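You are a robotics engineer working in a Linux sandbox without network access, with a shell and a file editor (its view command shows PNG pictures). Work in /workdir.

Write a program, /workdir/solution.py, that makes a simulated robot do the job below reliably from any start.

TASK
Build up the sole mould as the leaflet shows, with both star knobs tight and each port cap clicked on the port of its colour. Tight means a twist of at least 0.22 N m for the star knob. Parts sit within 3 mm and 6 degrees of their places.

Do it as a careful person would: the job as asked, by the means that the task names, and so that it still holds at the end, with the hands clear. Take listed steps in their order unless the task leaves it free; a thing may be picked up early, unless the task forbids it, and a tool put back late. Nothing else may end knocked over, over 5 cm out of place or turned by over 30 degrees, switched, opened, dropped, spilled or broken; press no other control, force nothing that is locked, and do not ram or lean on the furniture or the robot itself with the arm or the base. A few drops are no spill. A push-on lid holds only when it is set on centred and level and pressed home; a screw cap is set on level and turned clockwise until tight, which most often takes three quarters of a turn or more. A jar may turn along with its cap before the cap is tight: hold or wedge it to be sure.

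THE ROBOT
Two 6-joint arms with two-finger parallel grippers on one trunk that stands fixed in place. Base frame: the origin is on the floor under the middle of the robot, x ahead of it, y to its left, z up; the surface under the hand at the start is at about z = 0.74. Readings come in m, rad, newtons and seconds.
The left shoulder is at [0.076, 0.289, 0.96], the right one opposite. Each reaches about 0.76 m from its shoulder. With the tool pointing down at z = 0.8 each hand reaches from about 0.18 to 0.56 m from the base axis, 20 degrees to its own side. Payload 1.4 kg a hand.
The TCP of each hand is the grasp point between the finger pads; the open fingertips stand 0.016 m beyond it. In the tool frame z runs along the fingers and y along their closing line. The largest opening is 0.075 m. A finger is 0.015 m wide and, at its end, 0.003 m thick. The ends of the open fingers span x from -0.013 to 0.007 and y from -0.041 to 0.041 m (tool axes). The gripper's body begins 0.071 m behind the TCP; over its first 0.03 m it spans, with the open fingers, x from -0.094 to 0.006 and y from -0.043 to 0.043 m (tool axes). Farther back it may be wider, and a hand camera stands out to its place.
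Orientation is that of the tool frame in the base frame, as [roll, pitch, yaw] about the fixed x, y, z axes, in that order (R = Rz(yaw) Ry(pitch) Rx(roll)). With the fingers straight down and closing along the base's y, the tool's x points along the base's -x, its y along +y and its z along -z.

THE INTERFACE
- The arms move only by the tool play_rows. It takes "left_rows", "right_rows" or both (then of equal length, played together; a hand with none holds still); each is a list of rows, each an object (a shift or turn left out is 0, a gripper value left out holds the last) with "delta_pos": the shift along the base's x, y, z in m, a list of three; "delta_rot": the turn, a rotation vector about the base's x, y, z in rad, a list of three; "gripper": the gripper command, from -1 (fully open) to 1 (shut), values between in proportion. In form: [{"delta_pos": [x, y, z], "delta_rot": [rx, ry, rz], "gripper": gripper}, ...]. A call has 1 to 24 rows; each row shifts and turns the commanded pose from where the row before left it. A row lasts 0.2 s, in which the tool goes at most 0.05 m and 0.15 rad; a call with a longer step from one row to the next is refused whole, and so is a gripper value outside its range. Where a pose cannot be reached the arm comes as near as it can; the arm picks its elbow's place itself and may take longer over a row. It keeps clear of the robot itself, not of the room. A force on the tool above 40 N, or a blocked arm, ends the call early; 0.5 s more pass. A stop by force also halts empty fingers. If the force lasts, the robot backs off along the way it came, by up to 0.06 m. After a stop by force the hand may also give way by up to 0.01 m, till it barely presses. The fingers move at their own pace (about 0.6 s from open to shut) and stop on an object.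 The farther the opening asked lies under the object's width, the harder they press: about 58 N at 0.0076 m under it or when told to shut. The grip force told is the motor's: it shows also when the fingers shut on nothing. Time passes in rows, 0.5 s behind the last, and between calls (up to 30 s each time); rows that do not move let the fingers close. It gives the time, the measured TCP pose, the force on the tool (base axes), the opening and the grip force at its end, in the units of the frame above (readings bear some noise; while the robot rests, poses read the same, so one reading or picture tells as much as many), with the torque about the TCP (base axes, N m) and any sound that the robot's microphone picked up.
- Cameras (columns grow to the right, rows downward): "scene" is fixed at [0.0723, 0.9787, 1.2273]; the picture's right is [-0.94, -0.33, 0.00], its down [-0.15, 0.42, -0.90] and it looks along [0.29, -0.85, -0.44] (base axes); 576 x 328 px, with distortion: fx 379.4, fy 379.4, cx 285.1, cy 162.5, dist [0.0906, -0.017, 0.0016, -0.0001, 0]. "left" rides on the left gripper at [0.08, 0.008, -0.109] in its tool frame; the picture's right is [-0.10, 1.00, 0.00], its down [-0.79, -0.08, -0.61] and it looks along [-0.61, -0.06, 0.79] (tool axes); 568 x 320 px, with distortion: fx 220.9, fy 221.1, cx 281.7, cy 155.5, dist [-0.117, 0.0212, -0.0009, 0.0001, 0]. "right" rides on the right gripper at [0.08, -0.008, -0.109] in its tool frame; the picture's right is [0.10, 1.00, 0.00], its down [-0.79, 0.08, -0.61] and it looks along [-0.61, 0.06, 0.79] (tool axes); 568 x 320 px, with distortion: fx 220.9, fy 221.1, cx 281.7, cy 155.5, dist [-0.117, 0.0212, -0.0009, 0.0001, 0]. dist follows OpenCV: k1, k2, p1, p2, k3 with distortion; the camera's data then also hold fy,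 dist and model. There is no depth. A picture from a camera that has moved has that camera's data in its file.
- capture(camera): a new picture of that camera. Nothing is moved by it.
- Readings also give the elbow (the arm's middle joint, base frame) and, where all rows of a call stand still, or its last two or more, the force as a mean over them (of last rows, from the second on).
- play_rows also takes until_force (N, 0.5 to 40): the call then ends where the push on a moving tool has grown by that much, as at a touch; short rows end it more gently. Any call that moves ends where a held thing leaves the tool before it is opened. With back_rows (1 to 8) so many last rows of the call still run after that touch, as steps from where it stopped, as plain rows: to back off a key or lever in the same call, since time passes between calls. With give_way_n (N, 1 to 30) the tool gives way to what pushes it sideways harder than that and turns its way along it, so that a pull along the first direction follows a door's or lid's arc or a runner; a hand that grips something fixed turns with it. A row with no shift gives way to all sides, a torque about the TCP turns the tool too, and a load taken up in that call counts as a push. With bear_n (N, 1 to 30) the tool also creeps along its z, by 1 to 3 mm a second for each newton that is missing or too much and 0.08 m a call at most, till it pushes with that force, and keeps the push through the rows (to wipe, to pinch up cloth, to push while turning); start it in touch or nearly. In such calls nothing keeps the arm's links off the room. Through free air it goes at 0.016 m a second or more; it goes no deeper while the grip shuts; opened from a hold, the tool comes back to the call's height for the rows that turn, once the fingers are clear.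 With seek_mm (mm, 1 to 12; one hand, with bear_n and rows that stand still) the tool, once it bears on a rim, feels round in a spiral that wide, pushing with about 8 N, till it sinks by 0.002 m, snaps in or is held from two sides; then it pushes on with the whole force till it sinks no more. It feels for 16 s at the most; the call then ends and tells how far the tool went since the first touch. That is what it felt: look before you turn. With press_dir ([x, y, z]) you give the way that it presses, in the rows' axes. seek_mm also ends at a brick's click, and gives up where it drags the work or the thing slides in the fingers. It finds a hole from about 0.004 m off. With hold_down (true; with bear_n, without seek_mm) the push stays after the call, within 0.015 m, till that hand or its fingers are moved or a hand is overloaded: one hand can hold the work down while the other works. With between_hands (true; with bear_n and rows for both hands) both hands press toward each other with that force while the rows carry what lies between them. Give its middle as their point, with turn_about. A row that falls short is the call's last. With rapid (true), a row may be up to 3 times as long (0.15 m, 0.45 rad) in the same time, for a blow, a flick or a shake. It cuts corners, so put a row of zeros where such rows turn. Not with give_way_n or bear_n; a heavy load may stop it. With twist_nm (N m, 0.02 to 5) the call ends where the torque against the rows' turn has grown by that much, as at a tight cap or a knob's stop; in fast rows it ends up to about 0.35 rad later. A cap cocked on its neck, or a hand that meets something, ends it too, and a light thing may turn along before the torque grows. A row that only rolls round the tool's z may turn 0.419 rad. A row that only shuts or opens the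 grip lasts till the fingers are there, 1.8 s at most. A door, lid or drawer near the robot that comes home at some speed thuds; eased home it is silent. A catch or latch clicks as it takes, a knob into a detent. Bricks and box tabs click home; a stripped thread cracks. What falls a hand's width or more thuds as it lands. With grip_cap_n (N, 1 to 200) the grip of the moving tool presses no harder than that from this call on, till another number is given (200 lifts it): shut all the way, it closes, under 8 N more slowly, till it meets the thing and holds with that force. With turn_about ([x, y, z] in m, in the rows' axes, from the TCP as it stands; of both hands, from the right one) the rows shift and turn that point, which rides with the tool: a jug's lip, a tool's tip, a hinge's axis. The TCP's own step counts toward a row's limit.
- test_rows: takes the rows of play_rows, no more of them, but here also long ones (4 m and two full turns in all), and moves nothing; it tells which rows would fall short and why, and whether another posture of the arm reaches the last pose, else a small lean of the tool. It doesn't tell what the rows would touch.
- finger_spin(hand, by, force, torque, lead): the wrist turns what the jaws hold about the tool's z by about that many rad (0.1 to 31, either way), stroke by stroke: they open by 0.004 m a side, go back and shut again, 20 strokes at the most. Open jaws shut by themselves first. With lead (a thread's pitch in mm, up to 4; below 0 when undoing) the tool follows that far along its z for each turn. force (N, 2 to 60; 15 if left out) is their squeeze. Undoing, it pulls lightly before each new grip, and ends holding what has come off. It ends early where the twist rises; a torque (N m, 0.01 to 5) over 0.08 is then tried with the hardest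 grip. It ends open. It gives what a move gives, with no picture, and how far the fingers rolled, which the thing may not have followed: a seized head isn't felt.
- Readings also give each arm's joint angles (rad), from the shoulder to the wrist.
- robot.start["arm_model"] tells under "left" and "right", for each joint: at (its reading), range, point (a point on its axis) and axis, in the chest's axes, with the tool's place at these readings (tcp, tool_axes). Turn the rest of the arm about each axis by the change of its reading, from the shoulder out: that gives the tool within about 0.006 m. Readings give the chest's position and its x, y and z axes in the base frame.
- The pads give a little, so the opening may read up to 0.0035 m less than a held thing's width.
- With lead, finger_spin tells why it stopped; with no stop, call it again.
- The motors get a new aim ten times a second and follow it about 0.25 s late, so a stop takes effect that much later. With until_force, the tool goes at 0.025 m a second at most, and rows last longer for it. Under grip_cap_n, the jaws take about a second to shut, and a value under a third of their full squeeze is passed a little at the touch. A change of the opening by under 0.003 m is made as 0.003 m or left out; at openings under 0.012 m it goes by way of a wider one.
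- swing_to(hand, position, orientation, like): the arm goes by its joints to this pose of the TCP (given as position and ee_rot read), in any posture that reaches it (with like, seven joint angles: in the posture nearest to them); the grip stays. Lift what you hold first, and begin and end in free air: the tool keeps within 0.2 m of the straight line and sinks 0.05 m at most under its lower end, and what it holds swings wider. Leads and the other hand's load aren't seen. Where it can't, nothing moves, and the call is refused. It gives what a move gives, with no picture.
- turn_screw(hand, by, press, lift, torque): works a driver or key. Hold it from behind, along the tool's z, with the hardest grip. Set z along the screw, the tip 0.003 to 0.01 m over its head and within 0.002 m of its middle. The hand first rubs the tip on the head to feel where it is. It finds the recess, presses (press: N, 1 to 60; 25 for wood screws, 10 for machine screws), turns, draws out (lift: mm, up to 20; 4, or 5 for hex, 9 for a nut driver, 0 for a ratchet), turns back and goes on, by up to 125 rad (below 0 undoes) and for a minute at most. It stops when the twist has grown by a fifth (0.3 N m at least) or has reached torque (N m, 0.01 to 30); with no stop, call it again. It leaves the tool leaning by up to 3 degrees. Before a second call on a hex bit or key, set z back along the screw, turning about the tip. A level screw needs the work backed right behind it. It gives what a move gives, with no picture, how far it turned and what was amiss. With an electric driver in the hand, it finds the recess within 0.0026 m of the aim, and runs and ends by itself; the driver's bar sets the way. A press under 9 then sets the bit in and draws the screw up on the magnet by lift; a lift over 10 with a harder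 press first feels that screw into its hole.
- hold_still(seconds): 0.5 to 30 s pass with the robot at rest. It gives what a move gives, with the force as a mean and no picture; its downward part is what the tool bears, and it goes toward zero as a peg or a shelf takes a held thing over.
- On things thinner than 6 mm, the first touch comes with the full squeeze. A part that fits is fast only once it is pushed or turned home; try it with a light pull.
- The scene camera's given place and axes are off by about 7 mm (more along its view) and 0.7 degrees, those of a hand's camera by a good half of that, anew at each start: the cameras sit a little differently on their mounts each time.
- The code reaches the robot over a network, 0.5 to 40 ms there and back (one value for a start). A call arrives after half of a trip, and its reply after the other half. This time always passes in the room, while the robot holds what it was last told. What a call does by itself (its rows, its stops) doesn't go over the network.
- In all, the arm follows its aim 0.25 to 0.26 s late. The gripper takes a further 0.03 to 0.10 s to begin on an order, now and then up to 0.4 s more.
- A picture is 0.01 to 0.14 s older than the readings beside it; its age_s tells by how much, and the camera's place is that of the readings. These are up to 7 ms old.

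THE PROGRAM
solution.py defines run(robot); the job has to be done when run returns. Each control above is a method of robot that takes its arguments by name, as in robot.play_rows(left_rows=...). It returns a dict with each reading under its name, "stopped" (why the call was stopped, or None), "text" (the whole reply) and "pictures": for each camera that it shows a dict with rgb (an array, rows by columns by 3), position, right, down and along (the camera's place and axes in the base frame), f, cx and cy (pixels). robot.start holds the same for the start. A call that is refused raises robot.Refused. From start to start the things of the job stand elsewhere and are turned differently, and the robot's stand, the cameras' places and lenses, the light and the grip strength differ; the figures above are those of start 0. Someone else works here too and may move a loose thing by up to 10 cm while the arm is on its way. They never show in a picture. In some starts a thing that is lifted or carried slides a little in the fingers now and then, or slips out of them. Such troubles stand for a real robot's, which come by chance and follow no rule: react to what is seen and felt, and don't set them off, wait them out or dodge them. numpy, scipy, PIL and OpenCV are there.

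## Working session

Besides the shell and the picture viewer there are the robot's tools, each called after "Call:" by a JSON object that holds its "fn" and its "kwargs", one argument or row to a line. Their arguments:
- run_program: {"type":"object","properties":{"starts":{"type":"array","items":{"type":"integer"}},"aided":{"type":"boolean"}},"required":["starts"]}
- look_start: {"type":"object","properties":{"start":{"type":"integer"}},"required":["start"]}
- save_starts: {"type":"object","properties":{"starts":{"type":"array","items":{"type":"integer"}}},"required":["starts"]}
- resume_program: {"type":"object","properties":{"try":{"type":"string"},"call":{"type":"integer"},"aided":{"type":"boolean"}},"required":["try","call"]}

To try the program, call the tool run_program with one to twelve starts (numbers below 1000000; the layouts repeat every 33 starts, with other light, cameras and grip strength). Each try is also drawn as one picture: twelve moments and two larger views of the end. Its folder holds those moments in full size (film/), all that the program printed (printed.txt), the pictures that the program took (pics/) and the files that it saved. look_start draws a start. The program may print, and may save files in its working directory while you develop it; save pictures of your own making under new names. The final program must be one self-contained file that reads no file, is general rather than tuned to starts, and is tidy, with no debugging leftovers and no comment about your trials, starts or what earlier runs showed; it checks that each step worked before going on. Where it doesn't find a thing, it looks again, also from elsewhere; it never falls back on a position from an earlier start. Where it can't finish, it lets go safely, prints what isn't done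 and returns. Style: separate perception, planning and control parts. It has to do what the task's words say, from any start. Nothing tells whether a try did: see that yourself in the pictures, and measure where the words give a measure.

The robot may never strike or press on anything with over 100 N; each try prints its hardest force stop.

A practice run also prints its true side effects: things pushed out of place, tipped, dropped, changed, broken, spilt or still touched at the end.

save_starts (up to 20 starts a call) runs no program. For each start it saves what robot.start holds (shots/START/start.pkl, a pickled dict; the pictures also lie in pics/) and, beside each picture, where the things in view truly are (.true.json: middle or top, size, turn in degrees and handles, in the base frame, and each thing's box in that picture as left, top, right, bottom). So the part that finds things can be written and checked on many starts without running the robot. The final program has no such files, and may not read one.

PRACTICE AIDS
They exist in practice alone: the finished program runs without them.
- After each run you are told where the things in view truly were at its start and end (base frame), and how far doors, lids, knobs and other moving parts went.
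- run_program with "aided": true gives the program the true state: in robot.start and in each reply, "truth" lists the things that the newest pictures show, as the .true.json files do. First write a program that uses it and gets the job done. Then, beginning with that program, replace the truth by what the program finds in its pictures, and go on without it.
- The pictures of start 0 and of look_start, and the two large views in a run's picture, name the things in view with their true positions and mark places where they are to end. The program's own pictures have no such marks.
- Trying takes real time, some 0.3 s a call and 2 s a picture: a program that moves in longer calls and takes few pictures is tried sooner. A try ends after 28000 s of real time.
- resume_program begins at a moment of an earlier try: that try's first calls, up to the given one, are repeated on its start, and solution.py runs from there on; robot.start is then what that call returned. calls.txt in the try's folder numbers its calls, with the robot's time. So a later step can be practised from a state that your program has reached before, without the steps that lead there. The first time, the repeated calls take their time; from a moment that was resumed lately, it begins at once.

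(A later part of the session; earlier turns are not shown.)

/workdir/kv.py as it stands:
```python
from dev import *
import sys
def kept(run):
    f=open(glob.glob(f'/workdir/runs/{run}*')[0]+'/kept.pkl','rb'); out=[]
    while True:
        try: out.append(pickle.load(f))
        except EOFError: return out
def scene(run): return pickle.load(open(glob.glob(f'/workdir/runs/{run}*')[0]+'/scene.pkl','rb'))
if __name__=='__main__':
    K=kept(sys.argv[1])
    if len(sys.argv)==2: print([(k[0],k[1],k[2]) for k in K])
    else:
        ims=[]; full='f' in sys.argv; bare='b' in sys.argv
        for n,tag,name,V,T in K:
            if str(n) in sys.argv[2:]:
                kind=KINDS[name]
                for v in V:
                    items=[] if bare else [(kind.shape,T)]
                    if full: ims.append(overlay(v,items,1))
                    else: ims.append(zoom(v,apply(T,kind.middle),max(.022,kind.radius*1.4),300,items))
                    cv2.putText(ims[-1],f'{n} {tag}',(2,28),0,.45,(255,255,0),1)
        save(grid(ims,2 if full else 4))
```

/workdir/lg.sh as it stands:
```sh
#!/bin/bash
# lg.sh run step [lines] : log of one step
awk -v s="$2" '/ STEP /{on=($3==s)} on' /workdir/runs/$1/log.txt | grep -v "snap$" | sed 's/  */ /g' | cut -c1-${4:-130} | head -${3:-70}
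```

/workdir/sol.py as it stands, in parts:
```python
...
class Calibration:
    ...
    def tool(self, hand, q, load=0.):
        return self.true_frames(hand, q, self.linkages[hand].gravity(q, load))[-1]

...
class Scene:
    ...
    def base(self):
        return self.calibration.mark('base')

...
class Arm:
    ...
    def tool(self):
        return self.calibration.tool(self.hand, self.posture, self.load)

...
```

Call:
{"fn": "run_program", "kwargs": {
  "starts": [7,8,9,10,11,12,13,16,19,20],
  "aided": true
}}

```text
start 7: the program ran to its end; ended at 1873 s after 1450 calls; force stops 0; side effects: none; picture: runs/029_start7/film.png
truly, at the start (base frame, m): mould base middle [0.357, 0.145, 0.775], turned -143.0 degrees; outer side ring middle [0.284, 0.45, 0.76], turned -83.0 degrees; inner side ring middle [0.367, 0.46, 0.76], turned -83.0 degrees; core plate middle [0.473, 0.473, 0.774], turned -83.0 degrees; heel insert middle [0.277, -0.065, 0.754], turned -150.0 degrees; waist insert middle [0.312, -0.15, 0.754], turned -90.0 degrees; toe insert middle [0.312, -0.233, 0.754], turned -90.0 degrees; vent plug middle [0.368, -0.031, 0.755], turned -70.0 degrees; guide pin middle [0.515, -0.05, 0.777], turned -90.0 degrees; guide pin middle [0.515, -0.092, 0.777], turned -90.0 degrees; guide pin middle [0.515, -0.134, 0.777], turned -90.0 degrees; guide pin middle [0.515, -0.176, 0.777], turned -90.0 degrees; sprue bush middle [0.375, -0.172, 0.759], turned 69.0 degrees; clamp collar middle [0.36, -0.085, 0.752], turned -26.0 degrees; clamp collar middle [0.254, -0.256, 0.752], turned -100.0 degrees; star knob middle [0.43, -0.062, 0.76], turned 129.0 degrees
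truly, at the end (base frame, m): mould base middle [0.357, 0.145, 0.775], turned -143.0 degrees; outer side ring middle [0.34, 0.167, 0.774], turned -143.0 degrees; core plate middle [0.357, 0.145, 0.801], turned -144.0 degrees; guide pin middle [0.396, 0.226, 0.775], turned -155.0 degrees; guide pin middle [0.446, 0.159, 0.775], turned 24.0 degrees; guide pin middle [0.267, 0.131, 0.775], turned -87.0 degrees; sprue bush middle [0.316, 0.116, 0.797], turned -83.0 degrees; clamp collar middle [0.448, 0.213, 0.798], turned 21.0 degrees; clamp collar middle [0.267, 0.078, 0.798], turned 165.0 degrees; star knob middle [0.448, 0.212, 0.814], turned -140.0 degrees; star knob middle [0.266, 0.078, 0.815], turned -52.0 degrees; red port cap middle [0.418, 0.26, 0.774], turned 44.0 degrees; blue port cap middle [0.229, 0.12, 0.774], turned 178.0 degrees; mould plate board middle [0.393, 0.463, 0.75], turned -83.0 degrees; mould parts board middle [0.4, -0.15, 0.751], turned -90.0 degrees
left 0

start 8: the program ran to its end; ended at 2085 s after 1627 calls; force stops 0; side effects: none; picture: runs/029_start8/film.png
truly, at the start (base frame, m): mould base middle [0.448, 0.143, 0.775], turned 13.0 degrees; outer side ring middle [0.333, 0.487, 0.76], turned -87.0 degrees; inner side ring middle [0.416, 0.49, 0.76], turned -87.0 degrees; core plate middle [0.522, 0.495, 0.774], turned -87.0 degrees; heel insert middle [0.303, -0.054, 0.754], turned -85.0 degrees; waist insert middle [0.362, -0.15, 0.754], turned -90.0 degrees; toe insert middle [0.367, -0.255, 0.754], turned 54.0 degrees; vent plug middle [0.417, -0.121, 0.755], turned -93.0 degrees; guide pin middle [0.565, -0.05, 0.777], turned -90.0 degrees; guide pin middle [0.565, -0.092, 0.777], turned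 -90.0 degrees; guide pin middle [0.565, -0.134, 0.777], turned -90.0 degrees; guide pin middle [0.565, -0.176, 0.777], turned -90.0 degrees; sprue bush middle [0.597, -0.255, 0.759], turned 39.0 degrees; clamp collar middle [0.373, -0.04, 0.752], turned -133.0 degrees; clamp collar middle [0.435, -0.154, 0.752], turned -90.0 degrees; star knob middle [0.498, -0.06, 0.76], turned -90.0 degrees
truly, at the end (base frame, m): mould base middle [0.448, 0.143, 0.775], turned 13.0 degrees; inner side ring middle [0.441, 0.171, 0.774], turned 13.0 degrees; core plate middle [0.447, 0.143, 0.801], turned 13.0 degrees; guide pin middle [0.516, 0.203, 0.775], turned -43.0 degrees; guide pin middle [0.36, 0.166, 0.775], turned -178.0 degrees; guide pin middle [0.535, 0.121, 0.775], turned 25.0 degrees; guide pin middle [0.379, 0.084, 0.775], turned 160.0 degrees; sprue bush middle [0.496, 0.155, 0.797], turned 99.0 degrees; clamp collar middle [0.558, 0.169, 0.798], turned 96.0 degrees; clamp collar middle [0.338, 0.117, 0.798], turned 63.0 degrees; star knob middle [0.558, 0.17, 0.815], turned 29.0 degrees; star knob middle [0.338, 0.117, 0.814], turned -52.0 degrees; red port cap middle [0.346, 0.062, 0.774], turned 2.0 degrees; blue port cap middle [0.575, 0.116, 0.774], turned 63.0 degrees; mould plate board middle [0.442, 0.492, 0.75], turned -87.0 degrees; mould parts board middle [0.45, -0.149, 0.751], turned -90.0 degrees
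left 0

start 9: the program ran to its end; ended at 725 s after 629 calls; force stops 1, the hardest at 40 N; side effects: none; picture: runs/029_start9/film.png
truly, at the start (base frame, m): mould base middle [0.446, 0.311, 0.775], turned 161.0 degrees; outer side ring middle [0.311, 0.662, 0.76], turned 105.0 degrees; inner side ring middle [0.423, 0.605, 0.76], turned -90.0 degrees; core plate middle [0.53, 0.605, 0.774], turned -90.0 degrees; heel insert middle [0.315, 0.093, 0.754], turned 177.0 degrees; waist insert middle [0.334, -0.002, 0.754], turned 58.0 degrees; toe insert middle [0.363, -0.095, 0.754], turned -88.0 degrees; vent plug middle [0.45, 0.137, 0.747], turned -14.0 degrees; guide pin middle [0.56, 0.094, 0.777], turned -88.0 degrees; guide pin middle [0.562, 0.052, 0.777], turned -88.0 degrees; guide pin middle [0.563, 0.01, 0.777], turned -88.0 degrees; guide pin middle [0.564, -0.032, 0.777], turned -88.0 degrees; sprue bush middle [0.439, -0.101, 0.759], turned -9.0 degrees; clamp collar middle [0.375, 0.1, 0.752], turned -104.0 degrees; clamp collar middle [0.429, -0.029, 0.752], turned 153.0 degrees; star knob middle [0.494, 0.082, 0.76], turned -88.0 degrees
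truly, at the end (base frame, m): mould base middle [0.446, 0.311, 0.775], turned 161.0 degrees; outer side ring middle [0.311, 0.662, 0.76], turned 105.0 degrees; inner side ring middle [0.423, 0.605, 0.76], turned -90.0 degrees; core plate middle [0.53, 0.605, 0.774], turned -90.0 degrees; heel insert middle [0.495, 0.294, 0.768], turned 161.0 degrees; waist insert middle [0.449, 0.31, 0.768], turned 161.0 degrees; toe insert middle [0.4, 0.327, 0.768], turned 161.0 degrees; vent plug middle [0.449, 0.31, 0.769], turned -46.0 degrees; guide pin middle [0.56, 0.094, 0.777], turned -88.0 degrees; guide pin middle [0.536, 0.325, 0.775], turned -108.0 degrees; guide pin middle [0.563, 0.01, 0.777], turned -88.0 degrees; guide pin middle [0.564, -0.032, 0.777], turned -88.0 degrees; sprue bush middle [0.439, -0.101, 0.759], turned -9.0 degrees; clamp collar middle [0.375, 0.101, 0.752], turned -104.0 degrees; clamp collar middle [0.429, -0.029, 0.752], turned 153.0 degrees; star knob middle [0.494, 0.082, 0.76], turned -88.0 degrees
STOP Trouble('the left arm was stopped: stopped in row 6 (left hand): the force on the tool passed its li
left 14

start 10: the program ran to its end; ended at 1910 s after 1506 calls; force stops 0; side effects: none; picture: runs/029_start10/film.png
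truly, at the start (base frame, m): mould base middle [0.409, 0.149, 0.775], turned -179.0 degrees; outer side ring middle [0.286, 0.505, 0.76], turned -95.0 degrees; inner side ring middle [0.355, 0.49, 0.76], turned 86.0 degrees; core plate middle [0.475, 0.489, 0.774], turned -95.0 degrees; heel insert middle [0.305, -0.059, 0.754], turned -67.0 degrees; waist insert middle [0.312, -0.15, 0.754], turned -90.0 degrees; toe insert middle [0.278, -0.253, 0.754], turned -43.0 degrees; vent plug middle [0.385, -0.045, 0.755], turned -90.0 degrees; guide pin middle [0.515, -0.05, 0.777], turned -90.0 degrees; guide pin middle [0.515, -0.092, 0.777], turned -90.0 degrees; guide pin middle [0.515, -0.134, 0.777], turned -90.0 degrees; guide pin middle [0.515, -0.176, 0.777], turned -90.0 degrees; sprue bush middle [0.463, -0.21, 0.759], turned 167.0 degrees; clamp collar middle [0.433, -0.004, 0.744], turned -149.0 degrees; clamp collar middle [0.397, -0.147, 0.752], turned -33.0 degrees; star knob middle [0.448, -0.06, 0.76], turned -90.0 degrees
truly, at the end (base frame, m): mould base middle [0.409, 0.149, 0.775], turned -179.0 degrees; outer side ring middle [0.408, 0.177, 0.774], turned -179.0 degrees; inner side ring middle [0.409, 0.121, 0.774], turned -179.0 degrees; core plate middle [0.409, 0.149, 0.8], turned -179.0 degrees; guide pin middle [0.488, 0.193, 0.775], turned -145.0 degrees; guide pin middle [0.328, 0.189, 0.775], turned -55.0 degrees; guide pin middle [0.49, 0.109, 0.775], turned 35.0 degrees; guide pin middle [0.33, 0.105, 0.775], turned 170.0 degrees; sprue bush middle [0.359, 0.148, 0.797], turned 65.0 degrees; clamp collar middle [0.522, 0.151, 0.798], turned -133.0 degrees; clamp collar middle [0.295, 0.147, 0.798], turned 158.0 degrees; star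 knob middle [0.522, 0.152, 0.814], turned -100.0 degrees; star knob middle [0.296, 0.146, 0.814], turned -30.0 degrees; red port cap middle [0.525, 0.208, 0.774], turned -58.0 degrees; blue port cap middle [0.289, 0.202, 0.774], turned 134.0 degrees; mould plate board middle [0.395, 0.496, 0.75], turned -95.0 degrees
left 0

start 11: the program ran to its end; ended at 2614 s after 2225 calls; force stops 0; side effects: none; picture: runs/029_start11/film.png
truly, at the start (base frame, m): mould base middle [0.357, 0.182, 0.775], turned -9.0 degrees; outer side ring middle [0.282, 0.492, 0.76], turned -86.0 degrees; inner side ring middle [0.365, 0.498, 0.76], turned -86.0 degrees; core plate middle [0.471, 0.506, 0.774], turned -86.0 degrees; heel insert middle [0.274, 0.037, 0.752], turned -93.0 degrees; waist insert middle [0.311, -0.086, 0.754], turned 3.0 degrees; toe insert middle [0.326, -0.163, 0.754], turned -4.0 degrees; vent plug middle [0.379, -0.059, 0.755], turned 91.0 degrees; guide pin middle [0.515, 0.0, 0.777], turned -90.0 degrees; guide pin middle [0.515, -0.042, 0.777], turned -90.0 degrees; guide pin middle [0.515, -0.084, 0.777], turned -90.0 degrees; guide pin middle [0.515, -0.126, 0.777], turned -90.0 degrees; sprue bush middle [0.515, -0.185, 0.765], turned -90.0 degrees; clamp collar middle [0.399, 0.051, 0.744], turned -60.0 degrees; clamp collar middle [0.385, -0.104, 0.752], turned -90.0 degrees; star knob middle [0.448, -0.01, 0.76], turned -90.0 degrees
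truly, at the end (base frame, m): mould base middle [0.357, 0.182, 0.775], turned -9.0 degrees; outer side ring middle [0.353, 0.154, 0.774], turned -9.0 degrees; inner side ring middle [0.362, 0.209, 0.774], turned -9.0 degrees; core plate middle [0.357, 0.182, 0.801], turned -9.0 degrees; guide pin middle [0.285, 0.236, 0.775], turned 47.0 degrees; guide pin middle [0.443, 0.211, 0.775], turned -42.0 degrees; sprue bush middle [0.406, 0.174, 0.797], turned 168.0 degrees; clamp collar middle [0.246, 0.199, 0.798], turned 13.0 degrees; clamp collar middle [0.468, 0.164, 0.798], turned 59.0 degrees; star knob middle [0.245, 0.199, 0.814], turned -3.0 degrees; star knob middle [0.469, 0.164, 0.815], turned -130.0 degrees; red port cap middle [0.232, 0.145, 0.774], turned -132.0 degrees; blue port cap middle [0.465, 0.108, 0.774], turned -42.0 degrees; mould plate board middle [0.391, 0.5, 0.75], turned -86.0 degrees; mould parts board middle [0.399, -0.1, 0.751], turned -90.0 degrees
left 0

start 12: the program ran to its end; ended at 1875 s after 1476 calls; force stops 0; side effects: none; picture: runs/029_start12/film.png
truly, at the start (base frame, m): mould base middle [0.461, 0.255, 0.775], turned -158.0 degrees; outer side ring middle [0.342, 0.613, 0.76], turned -100.0 degrees; inner side ring middle [0.424, 0.598, 0.76], turned -100.0 degrees; core plate middle [0.529, 0.579, 0.774], turned -100.0 degrees; heel insert middle [0.334, 0.064, 0.754], turned 150.0 degrees; waist insert middle [0.362, -0.05, 0.754], turned -90.0 degrees; toe insert middle [0.3, -0.127, 0.754], turned -178.0 degrees; vent plug middle [0.414, 0.069, 0.755], turned 145.0 degrees; guide pin middle [0.565, 0.05, 0.777], turned -90.0 degrees; guide pin middle [0.565, 0.008, 0.777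], turned -90.0 degrees; guide pin middle [0.565, -0.034, 0.777], turned -90.0 degrees; guide pin middle [0.565, -0.076, 0.777], turned -90.0 degrees; clamp collar middle [0.435, 0.024, 0.752], turned 32.0 degrees; clamp collar middle [0.491, -0.155, 0.752], turned -36.0 degrees; star knob middle [0.498, 0.04, 0.76], turned -90.0 degrees; star knob middle [0.498, -0.035, 0.76], turned -90.0 degrees
truly, at the end (base frame, m): mould base middle [0.461, 0.255, 0.775], turned -158.0 degrees; outer side ring middle [0.451, 0.281, 0.774], turned -158.0 degrees; core plate middle [0.46, 0.255, 0.801], turned -158.0 degrees; guide pin middle [0.371, 0.265, 0.775], turned -170.0 degrees; guide pin middle [0.401, 0.187, 0.775], turned -12.0 degrees; sprue bush middle [0.414, 0.237, 0.797], turned 100.0 degrees; clamp collar middle [0.566, 0.297, 0.798], turned -137.0 degrees; clamp collar middle [0.355, 0.214, 0.798], turned 68.0 degrees; star knob middle [0.566, 0.297, 0.814], turned -80.0 degrees; star knob middle [0.355, 0.214, 0.815], turned 10.0 degrees; red port cap middle [0.55, 0.351, 0.775], turned -69.0 degrees; blue port cap middle [0.33, 0.264, 0.774], turned -116.0 degrees; mould plate board middle [0.45, 0.593, 0.75], turned -100.0 degrees
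left 0

start 13: the program ran to its end; ended at 2283 s after 1820 calls; force stops 1, the hardest at 40 N; side effects: none; picture: runs/029_start13/film.png
truly, at the start (base frame, m): mould base middle [0.384, 0.21, 0.775], turned 179.0 degrees; outer side ring middle [0.286, 0.454, 0.76], turned -84.0 degrees; inner side ring middle [0.368, 0.463, 0.76], turned -84.0 degrees; core plate middle [0.474, 0.474, 0.774], turned -84.0 degrees; heel insert middle [0.258, -0.003, 0.754], turned 93.0 degrees; waist insert middle [0.293, -0.079, 0.754], turned -100.0 degrees; toe insert middle [0.296, -0.2, 0.754], turned 56.0 degrees; vent plug middle [0.426, -0.055, 0.755], turned 149.0 degrees; guide pin middle [0.515, 0.0, 0.777], turned -90.0 degrees; guide pin middle [0.515, -0.042, 0.777], turned -90.0 degrees; guide pin middle [0.515, -0.084, 0.777], turned -90.0 degrees; guide pin middle [0.515, -0.126, 0.777], turned -90.0 degrees; sprue bush middle [0.578, -0.197, 0.751], turned -26.0 degrees; clamp collar middle [0.385, -0.048, 0.752], turned -90.0 degrees; clamp collar middle [0.391, -0.183, 0.752], turned 24.0 degrees; star knob middle [0.448, -0.01, 0.76], turned -90.0 degrees
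truly, at the end (base frame, m): mould base middle [0.384, 0.21, 0.775], turned 179.0 degrees; outer side ring middle [0.385, 0.238, 0.774], turned 179.0 degrees; core plate middle [0.384, 0.211, 0.801], turned 179.0 degrees; guide pin middle [0.305, 0.254, 0.775], turned 32.0 degrees; guide pin middle [0.465, 0.251, 0.775], turned -148.0 degrees; guide pin middle [0.304, 0.17, 0.775], turned 168.0 degrees; guide pin middle [0.464, 0.167, 0.775], turned -124.0 degrees; sprue bush middle [0.334, 0.212, 0.797], turned -20.0 degrees; clamp collar middle [0.271, 0.213, 0.798], turned 83.0 degrees; clamp collar middle [0.498, 0.209, 0.798], turned -164.0 degrees; star knob middle [0.497, 0.209, 0.814], turned 116.0 degrees; star knob middle [0.271, 0.212, 0.815], turned -160.0 degrees; red port cap middle [0.503, 0.264, 0.774], turned 46.0 degrees; blue port cap middle [0.267, 0.268, 0.774], turned 78.0 degrees; mould plate board middle [0.395, 0.466, 0.75], turned -84.0 degrees; mould parts board middle [0.4, -0.1, 0.751], turned -90.0 degrees
left 0

start 16: the program ran to its end; ended at 228 s after 182 calls; force stops 0; side effects: none; picture: runs/029_start16/film.png
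truly, at the start (base frame, m): mould base middle [0.35, 0.12, 0.775], turned -10.0 degrees; outer side ring middle [0.228, 0.431, 0.76], turned 106.0 degrees; inner side ring middle [0.322, 0.398, 0.76], turned -89.0 degrees; core plate middle [0.429, 0.399, 0.774], turned -89.0 degrees; heel insert middle [0.193, -0.129, 0.754], turned 142.0 degrees; waist insert middle [0.25, -0.205, 0.754], turned -89.0 degrees; toe insert middle [0.251, -0.287, 0.754], turned -89.0 degrees; vent plug middle [0.322, -0.099, 0.755], turned -89.0 degrees; guide pin middle [0.452, -0.102, 0.777], turned -89.0 degrees; guide pin middle [0.452, -0.144, 0.777], turned -89.0 degrees; guide pin middle [0.453, -0.186, 0.777], turned -89.0 degrees; guide pin middle [0.453, -0.228, 0.777], turned -89.0 degrees; sprue bush middle [0.526, -0.24, 0.751], turned -128.0 degrees; clamp collar middle [0.298, -0.14, 0.752], turned 11.0 degrees; clamp collar middle [0.332, -0.215, 0.752], turned -53.0 degrees; star knob middle [0.385, -0.113, 0.76], turned -89.0 degrees
truly, at the end (base frame, m): mould base middle [0.35, 0.12, 0.775], turned -10.0 degrees; outer side ring middle [0.228, 0.431, 0.76], turned 106.0 degrees; inner side ring middle [0.322, 0.398, 0.76], turned -89.0 degrees; core plate middle [0.429, 0.399, 0.774], turned -89.0 degrees; waist insert middle [0.25, -0.205, 0.754], turned -89.0 degrees; toe insert middle [0.251, -0.287, 0.754], turned -89.0 degrees; vent plug middle [0.322, -0.099, 0.755], turned -89.0 degrees; guide pin middle [0.452, -0.102, 0.777], turned -89.0 degrees; guide pin middle [0.452, -0.144, 0.777], turned -89.0 degrees; guide pin middle [0.453, -0.186, 0.777], turned -89.0 degrees; guide pin middle [0.453, -0.228, 0.777], turned -89.0 degrees; sprue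 bush middle [0.526, -0.24, 0.751], turned -128.0 degrees; clamp collar middle [0.298, -0.14, 0.752], turned 11.0 degrees; clamp collar middle [0.332, -0.215, 0.752], turned -53.0 degrees; star knob middle [0.385, -0.113, 0.76], turned -89.0 degrees; star knob middle [0.386, -0.188, 0.76], turned -89.0 degrees
STOP Trouble('the heel does not go onto its seat')
left 18

start 19: the program ran to its end; ended at 848 s after 669 calls; force stops 0; side effects: none; picture: runs/029_start19/film.png
truly, at the start (base frame, m): mould base middle [0.493, 0.103, 0.775], turned -81.0 degrees; outer side ring middle [0.351, 0.437, 0.76], turned -99.0 degrees; inner side ring middle [0.433, 0.424, 0.76], turned -99.0 degrees; core plate middle [0.538, 0.408, 0.774], turned -99.0 degrees; heel insert middle [0.319, -0.12, 0.754], turned 133.0 degrees; waist insert middle [0.382, -0.205, 0.754], turned 78.0 degrees; toe insert middle [0.362, -0.283, 0.754], turned -90.0 degrees; vent plug middle [0.496, -0.147, 0.755], turned -66.0 degrees; guide pin middle [0.565, -0.1, 0.777], turned -90.0 degrees; guide pin middle [0.565, -0.142, 0.777], turned -90.0 degrees; guide pin middle [0.565, -0.184, 0.777], turned -90.0 degrees; guide pin middle [0.565, -0.226, 0.777], turned -90.0 degrees; sprue bush middle [0.599, -0.29, 0.759], turned 128.0 degrees; clamp collar middle [0.41, -0.145, 0.752], turned 20.0 degrees; clamp collar middle [0.306, -0.29, 0.752], turned -12.0 degrees; star knob middle [0.484, -0.097, 0.76], turned 46.0 degrees
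truly, at the end (base frame, m): mould base middle [0.493, 0.103, 0.775], turned -81.0 degrees; outer side ring middle [0.351, 0.437, 0.76], turned -99.0 degrees; inner side ring middle [0.433, 0.424, 0.76], turned -99.0 degrees; core plate middle [0.538, 0.408, 0.774], turned -99.0 degrees; heel insert middle [0.484, 0.154, 0.768], turned -82.0 degrees; waist insert middle [0.492, 0.106, 0.768], turned -81.0 degrees; toe insert middle [0.5, 0.055, 0.768], turned -81.0 degrees; vent plug middle [0.492, 0.106, 0.769], turned -74.0 degrees; guide pin middle [0.565, -0.1, 0.777], turned -90.0 degrees; guide pin middle [0.347, -0.002, 0.745], turned -91.0 degrees; guide pin middle [0.565, -0.184, 0.777], turned -90.0 degrees; guide pin middle [0.565, -0.226, 0.777], turned -90.0 degrees; sprue bush middle [0.599, -0.29, 0.759], turned 128.0 degrees; clamp collar middle [0.41, -0.145, 0.752], turned 20.0 degrees; clamp collar middle [0.306, -0.29, 0.752], turned -12.0 degrees; star knob middle [0.484, -0.097, 0.76], turned 46.0 degrees
STOP Trouble('the pin does not go onto its seat')
left 14

start 20: the program ran to its end; ended at 1154 s after 989 calls; force stops 4, the hardest at 40 N; side effects: none; picture: runs/029_start20/film.png
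truly, at the start (base frame, m): mould base middle [0.5, 0.147, 0.775], turned -165.0 degrees; outer side ring middle [0.362, 0.509, 0.76], turned -73.0 degrees; inner side ring middle [0.473, 0.457, 0.76], turned -93.0 degrees; core plate middle [0.58, 0.452, 0.774], turned -93.0 degrees; heel insert middle [0.367, -0.016, 0.753], turned 137.0 degrees; waist insert middle [0.412, -0.15, 0.754], turned -90.0 degrees; toe insert middle [0.431, -0.246, 0.754], turned 152.0 degrees; vent plug middle [0.431, -0.051, 0.755], turned 29.0 degrees; guide pin middle [0.615, -0.05, 0.777], turned -90.0 degrees; guide pin middle [0.615, -0.092, 0.777], turned -90.0 degrees; guide pin middle [0.615, -0.134, 0.777], turned -90.0 degrees; guide pin middle [0.615, -0.176, 0.777], turned -90.0 degrees; sprue bush middle [0.55, -0.25, 0.759], turned 20.0 degrees; clamp collar middle [0.501, -0.11, 0.752], turned 74.0 degrees; clamp collar middle [0.353, -0.163, 0.752], turned 53.0 degrees; star knob middle [0.532, -0.029, 0.76], turned -60.0 degrees
truly, at the end (base frame, m): mould base middle [0.5, 0.147, 0.775], turned -165.0 degrees; outer side ring middle [0.493, 0.175, 0.774], turned -165.0 degrees; inner side ring middle [0.492, 0.123, 0.802], turned -165.0 degrees; core plate middle [0.58, 0.452, 0.774], turned -93.0 degrees; heel insert middle [0.55, 0.161, 0.768], turned -165.0 degrees; waist insert middle [0.503, 0.148, 0.768], turned -165.0 degrees; toe insert middle [0.453, 0.134, 0.768], turned -165.0 degrees; guide pin middle [0.567, 0.209, 0.775], turned -154.0 degrees; guide pin middle [0.412, 0.167, 0.775], turned -41.0 degrees; sprue bush middle [0.55, -0.25, 0.759], turned 21.0 degrees; clamp collar middle [0.5, -0.11, 0.752], turned 74.0 degrees; clamp collar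 middle [0.352, -0.163, 0.752], turned 53.0 degrees; star knob middle [0.531, -0.029, 0.76], turned -60.0 degrees; star knob middle [0.547, -0.135, 0.76], turned -90.0 degrees; red port cap middle [0.496, -0.228, 0.757], turned 123.0 degrees; blue port cap middle [0.57, -0.199, 0.757], turned 74.0 degrees
STOP Trouble('the inner ring is not to be seen')
left 9
```

```bash
cd /workdir; for s in 7 8 9 10 11 12 13 16 19 20; do echo -n "$s: "; grep " STEP " runs/029_start$s/log.txt | awk '{printf "%s:%d ", $3, $6}'; grep END runs/029_start$s/log.txt | sed 's/.*real/real/'; done; grep -h waited runs/029_*/log.txt | awk '{print $3}' | sort | uniq -c; ./lg.sh 029_start9 4 60
```

```text
7: 0:81 1:187 2:234 3:283 4:334 5:390 6:452 7:534 8:0 9:0 10:818 11:884 12:946 13:1001 14:1068 15:1148 16:0 17:0 real 3545 cpu 101 MB 214
8: 0:80 1:164 2:217 3:334 4:430 5:506 6:591 7:713 8:0 9:0 10:916 11:983 12:1070 13:1129 14:1196 15:1252 16:0 17:0 real 3844 cpu 107 MB 216
9: 0:121 1:161 2:255 3:348 4:397 real 988 cpu 92 MB 214
10: 0:81 1:199 2:249 3:347 4:424 5:483 6:559 7:620 8:0 9:0 10:870 11:930 12:1008 13:1059 14:1127 15:1182 16:0 17:0 real 3619 cpu 101 MB 223
11: 0:76 1:161 2:201 3:259 4:310 5:381 6:463 7:546 8:0 9:0 10:748 11:807 12:912 13:960 14:1018 15:1089 16:0 17:0 real 5540 cpu 110 MB 213
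12: 0:82 1:158 2:260 3:389 4:434 5:488 6:591 7:644 8:0 9:0 10:858 11:923 12:1040 13:1100 14:1158 15:1210 16:0 17:0 real 3635 cpu 96 MB 211
13: 0:76 1:158 2:234 3:296 4:352 5:417 6:504 7:804 8:0 9:0 10:1037 11:1094 12:1361 13:1426 14:1474 15:1536 16:0 17:0 real 3909 cpu 124 MB 219
16: 0:78 real 414 cpu 64 MB 212
19: 0:75 1:188 2:315 3:385 4:480 real 1128 cpu 115 MB 206
20: 0:78 1:160 2:248 3:332 4:375 5:437 6:506 7:573 8:0 9:0 real 1608 cpu 111 MB 211
     16 2
      3 3
      1 4
      1 6
[355] STEP 4 pin t 397.3
[362] inspect pin ['0.52', '0.78'] paint 0.98 ends 0.0 lean 0 [ 0.1 -0.3 0.4]
[362] pin left tight False cost 0.6 tilt 8 touch [0. 0. 3.]
[367] before 0.69 paint 0.95 [ 2.3 0.3 0. -0. -0. -0. ]
[372] at grasp [ 0.7 0. 1.6 -0.1 -0.3 0.1]
[373] width 0.0086 0.01
[377] in hand 1 0.50 p0.97 e0.0 [ 0.1 0.1 0. -0.5 0.8 -0.2] base None
[377] true-est (tool axes) [-1.2 0.6 -0.9] tilt 0 est 1.2
[381] in hand 1 0.57 p0.96 e0.0 [-0.3 0. -0.1 0.1 -1.2 0.1] base [ 0.2 0.2 -0.1]
[381] true-est (tool axes) [ 1. 0.7 -0.9] tilt 1 est 1.4
[384] in hand 1 0.57 p0.96 e0.0 [-0.1 0. -0.1 0.1 -0.1 0. ] base [ 0.1 0.2 -0.1]
[384] true-est (tool axes) [ 1.1 0. -0.7] tilt 1 est 0.6
[388] over seat [-0.9 -0. 2.6 -0.4 0.1 0. ]
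[389] lower 0 N [ 0.3 0. 12.1 0.1 -0. -0.3] -0.5
[390] lower 0 N [ 0.2 0. 6.3 0.1 -0. -0.2] -0.7
[391] lower 0 N [ 0.4 -0.3 1.5 0.1 -0. -0.2] -1.1
[392] lower 0 N [ 0.6 0.2 -1.5 0.1 0.1 -0.2] -1.2
[393] lower 0 N [ 0.6 0.3 -1.4 0.1 0.1 -0.2] -1.2
[393] fitted True -1.4
[402] on seat 2 0.59 paint 0.98 ends 0.0 height -0.1
[412] waited 3
[413] on seat 4 0.49 paint 0.99 ends 0.0 height -0.1
[417] waited 2
[421] inspect pin ['0.29'] paint 0.71 ends 0.0 lean 1 [-0.1 -0. -0.2]
[444] inspect pin ['0.32', '0.16'] paint 0.98 ends 0.0 lean 90 [ 6.9 -3.8 -10.1]
[451] inspect pin [] None
[459] inspect pin ['0.19'] paint 0.75 ends 0.0 lean 90 [-5.6 11.1 8.1]
[484] inspect pin ['0.35'] paint 0.98 ends 0.0 lean 90 [-0.9 -7.9 3. ]
[489] inspect pin ['0.25'] paint 0.99 ends 0.0 lean 90 [ 0.1 -8. 2.5]
[496] inspect pin [] None
[503] inspect pin [] None
[511] inspect pin [] None
[519] inspect pin ['0.08'] paint 0.16 ends 0.0 lean 90 [ 9.1 5.5 -4.1]
[621] inspect pin ['0.17'] paint 0.88 ends 0.0 lean 59 [ 0.3 -1. 0.1]
[627] ~~~~~~~~~~~~~~~~~^^^^^^
 File "/workdir/sol.py", line 2129, in follow_hints
 if self.inspect(part, *hints.pop(0)):
 ~~~~~~~~~~~~^^^^^^^^^^^^^^^^^^^^^
 File "/workdir/sol.py", line 2105, in inspect
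 views = self.close_views(spot, count, max(.175, 2 * kind.radius), views, axis)
 File "/workdir/sol.py", line 2085, in close_views
 self.travel(hand, T, OPEN)
 ~~~~~~~~~~~^^^^^^^^^^^^^^^
 File "/workdir/sol.py", line 2057, in travel
 arm.follow(up + onward, .6 if part else 1., opening)
 ~~~~~~~~~~^^^^^^^^^^^^^^^^^^^^^^^^^^^^^^^^^^^^^^^^^^
 File "/workdir/sol.py", line 1844, in follow
 raise Trouble(f'the {self.hand} arm was stopped: {stopped}')
sol.Trouble: the left arm was stopped: stopped in row 6 (left hand): the force on the tool passed its limit at 40 N (the readings 

[629] END ['pin', 'pin', 'pin', 'pin', 'outer ring', 'inner ring', 'plate', 'sprue', 'collar', 'collar', 'knob', 'knob', 'red cap'
```

```bash
cd /workdir; ./lg.sh 029_start9 5 30 200;  tail -3 runs/029_start9/texts.txt | cut -c1-600; grep -n "passed its" runs/029_start9/texts.txt | cut -c1-700; ./lg.sh 029_start16 0 12
```

```text
627 play_rows [('left_rows', 6)] stopped in row 6 (left hand): the force on the tool passed its limit at 40 N (the readings are from after the stop); the commanded pose is now the measured one F[6.0, 0.5, 0.1] M[-0.02, 0.01, -0.01] w0.0745 | stops so far: 1, the hardest at 40 N stopped in row 6 (left hand): the force on the tool passed its limit at 40 N (the readings are from after the stop); the commanded pose is now the measured one
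628 play_rows [('left_rows', 1)] None F[0.2, 0.1, -0.7] M[0.02, -0.02, -0.04] w0.0745 | stops so far: 1, the hardest at 40 N
629 play_rows [('left_rows', 16)] None F[5.2, 3.8, 1.4] M[-0.07, 0.04, 0.05] w0.0745 | stops so far: 1, the hardest at 40 N
480:627 play_rows [('left_rows', 6)] stopped in row 6 (left hand): the force on the tool passed its limit at 40 N (the readings are from after the stop); the commanded pose is now the measured one F[6.0, 0.5, 0.1] M[-0.02, 0.01, -0.01] w0.0745 | stops so far: 1, the hardest at 40 N stopped in row 6 (left hand): the force on the tool passed its limit at 40 N (the readings are from after the stop); the commanded pose is now the measured one
[97] STEP 0 heel t 78.6
[104] inspect heel ['0.96', '0.96'] paint 0.94 ends 0.0 lean 0 [ 0. 0.2 -0.3]
[104] no way to take the heel to its seat
[111] inspect heel ['0.91', '0.92'] paint 0.94 ends 0.0 lean 0 [-0. 0.1 0.4]
[111] no way to take the heel to its seat
[118] inspect heel ['0.90', '0.89'] paint 0.94 ends 0.0 lean 0 [ 0. 0. -0.1]
[118] no way to take the heel to its seat
[126] inspect heel ['0.96', '0.96'] paint 0.94 ends 0.0 lean 0 [-0. -0.3 -0.2]
[126] no way to take the heel to its seat
[133] inspect heel ['0.87', '0.93'] paint 0.93 ends 0.0 lean 0 [-0.1 0. 0.1]
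[133] no way to take the heel to its seat
[139] inspect heel ['0.87', '0.92'] paint 0.92 ends 0.0 lean 0 [0.1 0.1 0.1]
```

```bash
cd /workdir; python kv.py 029_start9 402 413 421; grep -h "on seat" runs/029_*/log.txt | wc -l; for s in 7 8 9 10 11 12 13 19 20; do awk '/ STEP /{k=$4} /on seat/{printf "%s:%s/%s/%s ", k,$4,$5,$NF}' runs/029_start$s/log.txt; echo; done
```

```text
139
heel:2/0.97/-0.4 waist:2/0.92/-0.5 toe:2/0.64/0.0 vent:2/0.88/0.3 pin:2/0.81/-0.5 pin:2/0.63/0.1 pin:2/0.36/-0.3 pin:4/0.52/-0.3 pin:2/0.69/-0.0 outer:2/0.85/-0.4 inner:2/0.76/0.1 plate:2/0.84/0.1 sprue:2/0.78/0.0 collar:2/0.77/-0.1 collar:2/0.77/0.9 knob:2/0.70/6.8 knob:2/0.71/6.1 red:2/0.54/0.1 red:4/0.71/0.4 blue:2/0.64/-0.4 
heel:2/0.96/-0.8 waist:2/0.97/-0.6 toe:2/0.84/-0.3 vent:2/0.95/0.3 pin:2/0.93/-0.5 pin:2/0.87/-0.4 pin:2/0.59/-0.1 pin:4/0.60/0.8 pin:2/0.76/0.1 outer:2/0.94/-0.0 inner:2/0.86/0.5 plate:2/0.84/0.8 sprue:2/0.83/0.5 collar:2/0.86/0.2 collar:2/0.51/-0.0 collar:4/0.68/-0.1 knob:2/0.73/6.9 knob:2/0.84/7.3 red:2/0.33/-0.3 red:4/0.79/0.7 blue:2/0.85/0.7 
heel:2/0.99/-0.4 waist:2/0.93/-0.1 toe:2/0.97/-0.8 vent:2/0.75/0.5 pin:2/0.59/-0.1 pin:4/0.49/-0.1 
heel:2/1.00/-0.4 waist:2/0.99/-0.3 toe:2/0.98/-0.8 vent:2/0.93/0.4 pin:2/0.69/0.6 pin:2/0.70/0.0 pin:2/0.69/-0.2 pin:2/0.87/0.4 outer:2/0.89/0.1 inner:2/0.88/-0.3 plate:2/0.87/0.2 sprue:2/0.67/-0.4 collar:2/0.79/0.8 collar:2/0.79/0.6 knob:2/0.75/7.2 knob:2/0.69/6.9 red:2/0.78/0.5 blue:2/0.63/0.4 
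heel:2/0.86/-0.9 waist:2/0.91/-0.7 toe:2/0.98/-0.5 vent:2/0.88/0.2 pin:2/0.45/-0.4 pin:4/0.61/0.2 pin:2/0.73/-0.5 pin:2/0.56/-0.6 pin:4/0.67/-0.6 pin:2/0.63/-0.2 outer:2/0.84/-0.5 inner:2/0.83/-0.2 plate:2/0.81/-0.2 sprue:2/0.94/-0.2 collar:2/0.67/-0.4 collar:2/0.77/0.1 knob:2/0.72/6.7 knob:2/0.74/6.2 red:2/0.57/0.2 red:4/0.66/0.2 blue:2/0.65/0.3 
heel:2/0.99/-0.4 waist:2/0.99/-0.7 toe:2/0.87/-0.6 vent:2/0.90/0.5 pin:2/0.76/0.2 pin:2/0.74/-0.0 pin:2/0.81/0.3 pin:2/0.71/0.1 outer:2/0.87/-0.2 inner:2/0.90/-0.4 plate:2/0.90/0.2 sprue:2/0.85/-0.1 collar:2/0.75/0.5 collar:2/0.79/0.4 knob:2/0.75/6.5 knob:2/0.77/6.8 red:2/0.82/1.1 blue:2/0.73/0.2 
heel:2/0.96/-0.7 waist:2/0.98/-0.8 toe:2/0.80/-0.4 vent:2/0.85/0.8 pin:2/0.80/0.1 pin:2/0.59/0.3 pin:4/0.54/0.2 pin:2/0.51/-0.1 pin:4/0.60/-0.1 pin:2/0.58/-0.1 pin:4/0.52/0.0 outer:2/0.88/0.0 inner:2/0.94/-0.6 plate:2/0.90/0.2 sprue:2/0.83/-0.5 collar:2/0.93/0.5 collar:2/0.90/0.2 knob:2/0.71/7.2 knob:2/0.72/6.9 red:2/0.74/0.1 blue:2/0.61/1.4 blue:4/0.62/0.4 
heel:2/0.88/-0.2 waist:2/0.96/-0.2 toe:2/0.92/-0.5 vent:2/0.85/0.6 
heel:2/0.99/-0.3 waist:2/0.98/-0.9 toe:2/0.86/-0.4 vent:2/0.88/0.4 pin:2/0.84/-0.2 pin:2/0.70/0.4 pin:2/0.87/-0.2 pin:2/0.70/0.1 outer:2/0.86/-0.3 
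```

View /workdir/v/a.png

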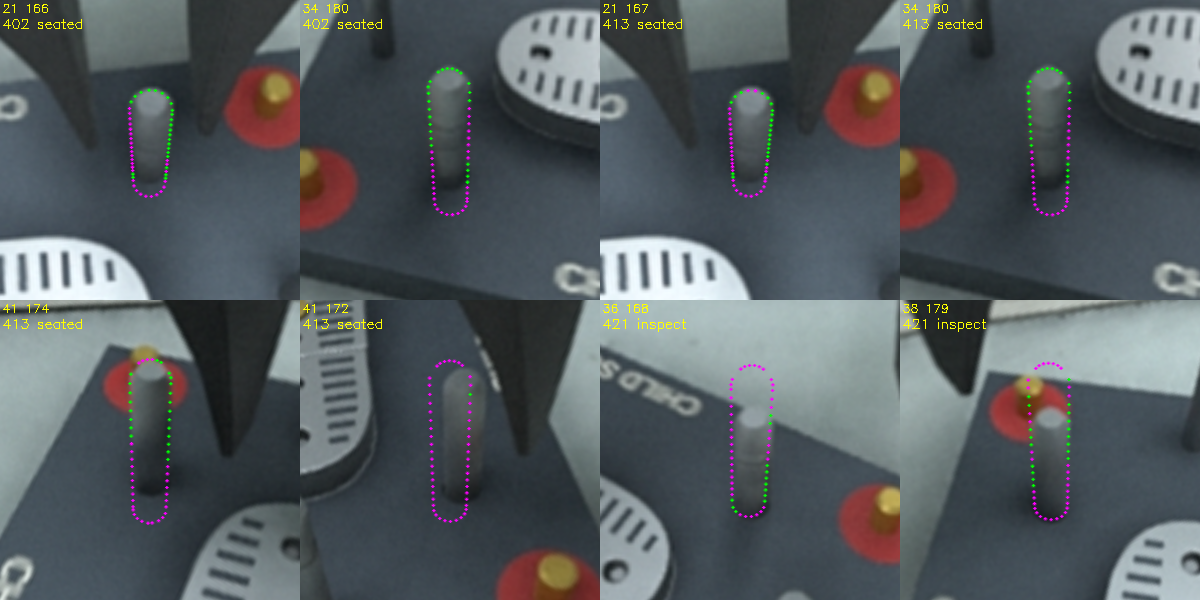

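```bash
cd /workdir; ls runs/029_start9 | head -30; sed -n '620,630p' runs/029_start9/calls.txt | cut -c1-260; for s in 13 20; do grep "passed its" runs/029_start$s/texts.txt | cut -c1-60; done; cat > /tmp/a.py <<'EOF'
from kv import *
K=kept('029_start9')
for n,tag,name,V,T in K:
    if n in (413,621,417,421):
        print(n,tag,T[:3,3]*1e3)
        for v in V: print('  ',v.hand,v.reading/DEG,v.tool[:3,3]*1e3, None if v.base is None else v.base[:3,3]*1e3)
EOF
PYTHONPATH=. python /tmp/a.py
```

```text
calls.txt
film
film.png
kept.pkl
log.txt
pics
printed.txt
scene.pkl
snap108.pkl
snap148.pkl
snap227.pkl
snap303.pkl
snap355.pkl
solution.py
texts.txt
620 708.9 s play_rows
621 708.9 s capture
622 711.2 s play_rows
623 712.0 s play_rows
624 712.7 s play_rows
625 712.8 s capture
626 718.2 s play_rows
627 720.2 s play_rows
628 721.0 s play_rows
629 724.7 s play_rows
1152 play_rows [('left_rows', 3)] stopped in row 1 (left han
627 play_rows [('left_rows', 1)] stopped in row 1 (left hand
628 play_rows [('left_rows', 1)] stopped in row 1 (left hand
666 play_rows [('left_rows', 1)] stopped in row 1 (left hand
670 play_rows [('left_rows', 13)] stopped in row 7 (left hanTraceback (most recent call last):
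  File "/tmp/a.py", line 1, in <module>
    from kv import *
  File "/workdir/kv.py", line 1, in <module>
    from dev import *
  File "/workdir/dev.py", line 2, in <module>
    from sol import *
  File "/workdir/sol.py", line 11, in <module>
    import cv2
ModuleNotFoundError: No module named 'cv2'
```

```bash
cd /workdir; ./lg.sh 029_start19 4 70 120 | grep -v "true-est" | head -50
```

```text
[426] STEP 4 pin t 480.0
[436] inspect pin ['0.35', '0.80'] paint 0.98 ends 0.0 lean 0 [ 0.1 -0. 0.3]
[436] pin right tight False cost 3.9 tilt 37 touch [0. 0. 3.]
[441] before 0.77 paint 0.95 [-0. 0.4 -0.1 -0. -0. -0. ]
[444] at grasp [ 0.1 -0.2 -0.3 -0. 0.3 -0.1]
[445] width 0.0086 0.01
[449] in hand 1 0.55 p0.97 e0.0 [ 0.1 0. 0.1 -0.6 0. 1.7] base None
[454] in hand 1 0.50 p0.97 e0.0 [ 0.1 -0.1 0. -0. 0.1 0. ] base [ 0.1 -1. -0.1]
[458] in hand 1 0.63 p0.97 e0.0 [ 0.2 -0. 0.3 -0. -0.1 0. ] base [-0.4 -0.1 -0.2]
[462] stuck over seat [ 5.2 8.6 14.1 1.7 -1.4 0.2]
[463] the pin does not go in
[466] in hand 1 0.46 p0.90 e0.0 [ 0.1 0. 0.1 0.1 0.1 -0.2] base [-0.2 0.2 -0.1]
[468] lower 0 N [ 5.4 1.5 14.8 0. -1.5 -0.2] -2.1
[479] inspect pin ['0.53', '0.19'] paint 0.99 ends 0.0 lean 90 [ -6. -4.6 -24. ]
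[483] inspect pin ['0.46', '0.24'] paint 0.99 ends 0.0 lean 90 [ -5.8 1.9 -24.1]
[487] inspect pin ['0.44', '0.19'] paint 0.99 ends 0.0 lean 90 [ -6.2 1.4 -24.1]
[509] inspect pin ['0.21', '0.66'] paint 0.97 ends 0.0 lean 91 [1.1 0.2 0. ]
[509] no way to take the pin to its seat
[516] inspect pin ['0.57', '0.68'] paint 0.97 ends 0.0 lean 90 [ 0.8 -0.6 -0.7]
[516] no way to take the pin to its seat
[524] inspect pin ['0.69', '0.47'] paint 0.98 ends 0.0 lean 90 [-2.2 1. 0.8]
[524] no way to take the pin to its seat
[530] inspect pin ['0.53', '0.65'] paint 0.98 ends 0.0 lean 90 [0. 0.3 0.3]
[530] no way to take the pin to its seat
[538] inspect pin ['0.60', '0.70'] paint 0.98 ends 0.0 lean 90 [-0.1 0.8 0.5]
[538] pin right tight False cost 11.1 tilt 45 touch [ 3. 0. 13.]
[543] before 0.67 paint 0.96 [-0.1 -0.6 -0.1 0. 0. 0.1]
[548] at grasp [-2. 0.9 1. -0. 0.2 0.4]
[549] missed 0.0
[551] the fingers missed the pin
[560] inspect pin ['0.32', '0.66'] paint 0.97 ends 0.0 lean 91 [ 1.5 -0.8 0.1]
[560] pin right tight False cost 11.1 tilt 46 touch [ 3. 0. 13.]
[565] before 0.61 paint 0.94 [-0.5 -0.2 -0. 0. 0. -0.1]
[568] at grasp [-0.2 0.2 -0.8 0.1 0. -0.3]
[569] missed 0.0
[571] the fingers missed the pin
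[579] inspect pin ['0.32', '0.65'] paint 0.97 ends 0.0 lean 91 [ 0.2 -0.4 0.1]
[579] pin right tight False cost 11.1 tilt 46 touch [ 3. 0. 13.]
[584] before 0.72 paint 0.96 [-1.1 -0.6 -0.1 0. 0. -0.4]
[587] at grasp [-0. 0.3 -0.4 0. -0.1 0.1]
[588] missed 0.0
[590] the fingers missed the pin
[597] inspect pin ['0.31', '0.69'] paint 0.98 ends 0.0 lean 91 [ 0.1 -0. -0.1]
[597] pin right tight False cost 11.2 tilt 46 touch [ 3. 0. 13.]
[602] before 0.71 paint 0.97 [-1.2 -0.6 -0. 0.1 0. 0.1]
[607] at grasp [-0.1 0.3 0.6 -0.1 -0.4 -0.1]
[608] missed 0.0
[610] the fingers missed the pin
[617] inspect pin ['0.63', '0.67'] paint 0.97 ends 0.0 lean 91 [-0.1 0. -0. ]
[617] pin right tight False cost 11.3 tilt 46 touch [ 3. 0. 13.]
```

```bash
cd /workdir; awk '$1>=450 && $1<=472' runs/029_start19/texts.txt | cut -c1-330;  PYTHONPATH=.:$PYTHONPATH python /tmp/a.py; sed -i "s/029_start9/029_start19/; s/(413,621,417,421)/(454,458,466)/" /tmp/a.py;  PYTHONPATH=.:$PYTHONPATH python /tmp/a.py
```

```text
450 play_rows [('right_rows', 24)] None F[2.1, 1.6, 1.0] M[-0.03, -0.01, -0.02] w0.0086 | 
451 play_rows [('right_rows', 18)] None F[-5.0, -6.6, 0.7] M[-0.09, 0.06, -0.01] w0.0086 | 
452 play_rows [('right_rows', 1)] None F[-1.2, -2.0, -0.3] M[-0.03, -0.03, -0.01] w0.0086 | 
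453 play_rows [('right_rows', 1)] None F[-1.7, -2.1, 0.1] M[-0.02, 0.02, 0.02] w0.0086 | 
455 play_rows [('right_rows', 4)] None F[-5.3, -7.1, 1.7] M[-0.03, 0.02, 0.0] w0.0086 | 
456 play_rows [('right_rows', 1)] None F[-0.9, -1.4, 2.0] M[-0.04, 0.08, 0.0] w0.0086 | 
457 play_rows [('right_rows', 1)] None F[-1.2, -1.5, 1.3] M[-0.05, 0.07, 0.0] w0.0086 | 
459 play_rows [('right_rows', 1)] None F[-4.3, -6.0, 3.0] M[-0.01, -0.01, -0.05] w0.0086 | 
460 play_rows [('right_rows', 1)] None F[-6.5, -8.4, 6.2] M[-0.13, 0.14, 0.04] w0.0086 | 
461 play_rows [('right_rows', 1)] None F[-3.8, -4.4, 7.2] M[-0.03, 0.04, 0.02] w0.0086 | 
462 play_rows [('right_rows', 1)] None F[-6.0, -7.3, 9.0] M[-0.03, 0.09, 0.01] w0.0086 | 
463 play_rows [('right_rows', 8)] None F[3.9, 5.9, 0.5] M[0.1, -0.06, -0.04] w0.0086 | 
464 play_rows [('right_rows', 13)] None F[-0.7, 0.0, 4.1] M[-0.01, 0.1, 0.0] w0.0086 | 
465 play_rows [('right_rows', 1)] None F[-0.9, -0.5, 2.7] M[-0.01, 0.1, 0.03] w0.0086 | 
467 play_rows [('right_rows', 2)] None F[-4.3, -4.2, 6.1] M[-0.05, 0.01, 0.07] w0.0086 | 
468 play_rows [('right_rows', 3)] None F[-3.3, -5.2, 8.7] M[-0.07, -0.01, 0.03] w0.0086 | 
469 play_rows [('right_rows', 3)] None F[-0.3, 0.1, 5.9] M[-0.08, 0.02, 0.02] w0.0086 | 
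470 play_rows [('right_rows', 1)] None F[-0.7, 0.2, 0.5] M[-0.03, -0.08, 0.0] w0.0236 | 
471 play_rows [('right_rows', 4)] None F[-0.8, -0.5, -2.3] M[0.04, -0.04, -0.05] w0.0236 | 
472 play_rows [('right_rows', 1)] None F[-0.8, -1.0, -2.2] M[0.03, -0.04, -0.03] w0.0236 | 
413 seated [534.5 320.4 745.9]
   left [  9.   59.4  54.5  66.5   4.4 -55.2] [534.2 321.1 815.2] [445.4 306.2 762.5]
   left [ 1.  47.9 68.9 59.2  7.7 97.4] [536.1 330.  831.8] [445.3 305.6 761.5]
   left [-6.1 40.8 85.9 40.   1.8 30.5] [495.  268.5 814.7] [444.8 306.2 761.8]
   left [   5.7   68.7   33.6   77.4  -11.8 -108.2] [593.1 345.7 813.7] [445.6 306.9 761.6]
421 inspect [533.9 320.2 761.8]
   left [  2.6  48.9  66.2  64.6 -12.5 -96.2] [534.1 314.  835.5] [445.8 306.2 762.6]
   left [  9.9  42.8  76.2  47.4  -5.  -13.3] [509.7 375.4 840.6] [445.1 306.3 761.7]
621 inspect [600.8 319.1 726.1]
   left [ 3.2 54.6 59.  52.  -1.8  9.5] [555.7 334.1 821.8] [445.7 306.3 761.4]
   left [  2.1  63.5  44.1  70.5 -11.9 -96.1] [583.1 309.8 812.1] [446.9 305.5 761.9]
454 hand [440.3 175.5 789.6]
   right [52.7 58.6 53.9 27.9  1.1 -5.1] [439.6 174.  836.5] [495.5 103.5 761.9]Traceback (most recent call last):
  File "/tmp/a.py", line 5, in <module>
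    print(n,tag,T[:3,3]*1e3)
                ~^^^^^^
KeyError: (slice(None, 3, None), 3)
```

```bash
cd /workdir; ./lg.sh 029_start19 4 22 120 | grep "true-est"; python kv.py 029_start19 436 441 449 454 458 466
```

```text
[449] true-est (tool axes) [10.8 -0.7 16.7] tilt 1 est 1.2
[454] true-est (tool axes) [ 9. 1.1 17.7] tilt 1 est 0.6
[458] true-est (tool axes) [ 9.5 0.3 16.7] tilt 3 est 1.7
[466] true-est (tool axes) [ 3.4 0.3 19. ] tilt 15 est 3.8
```

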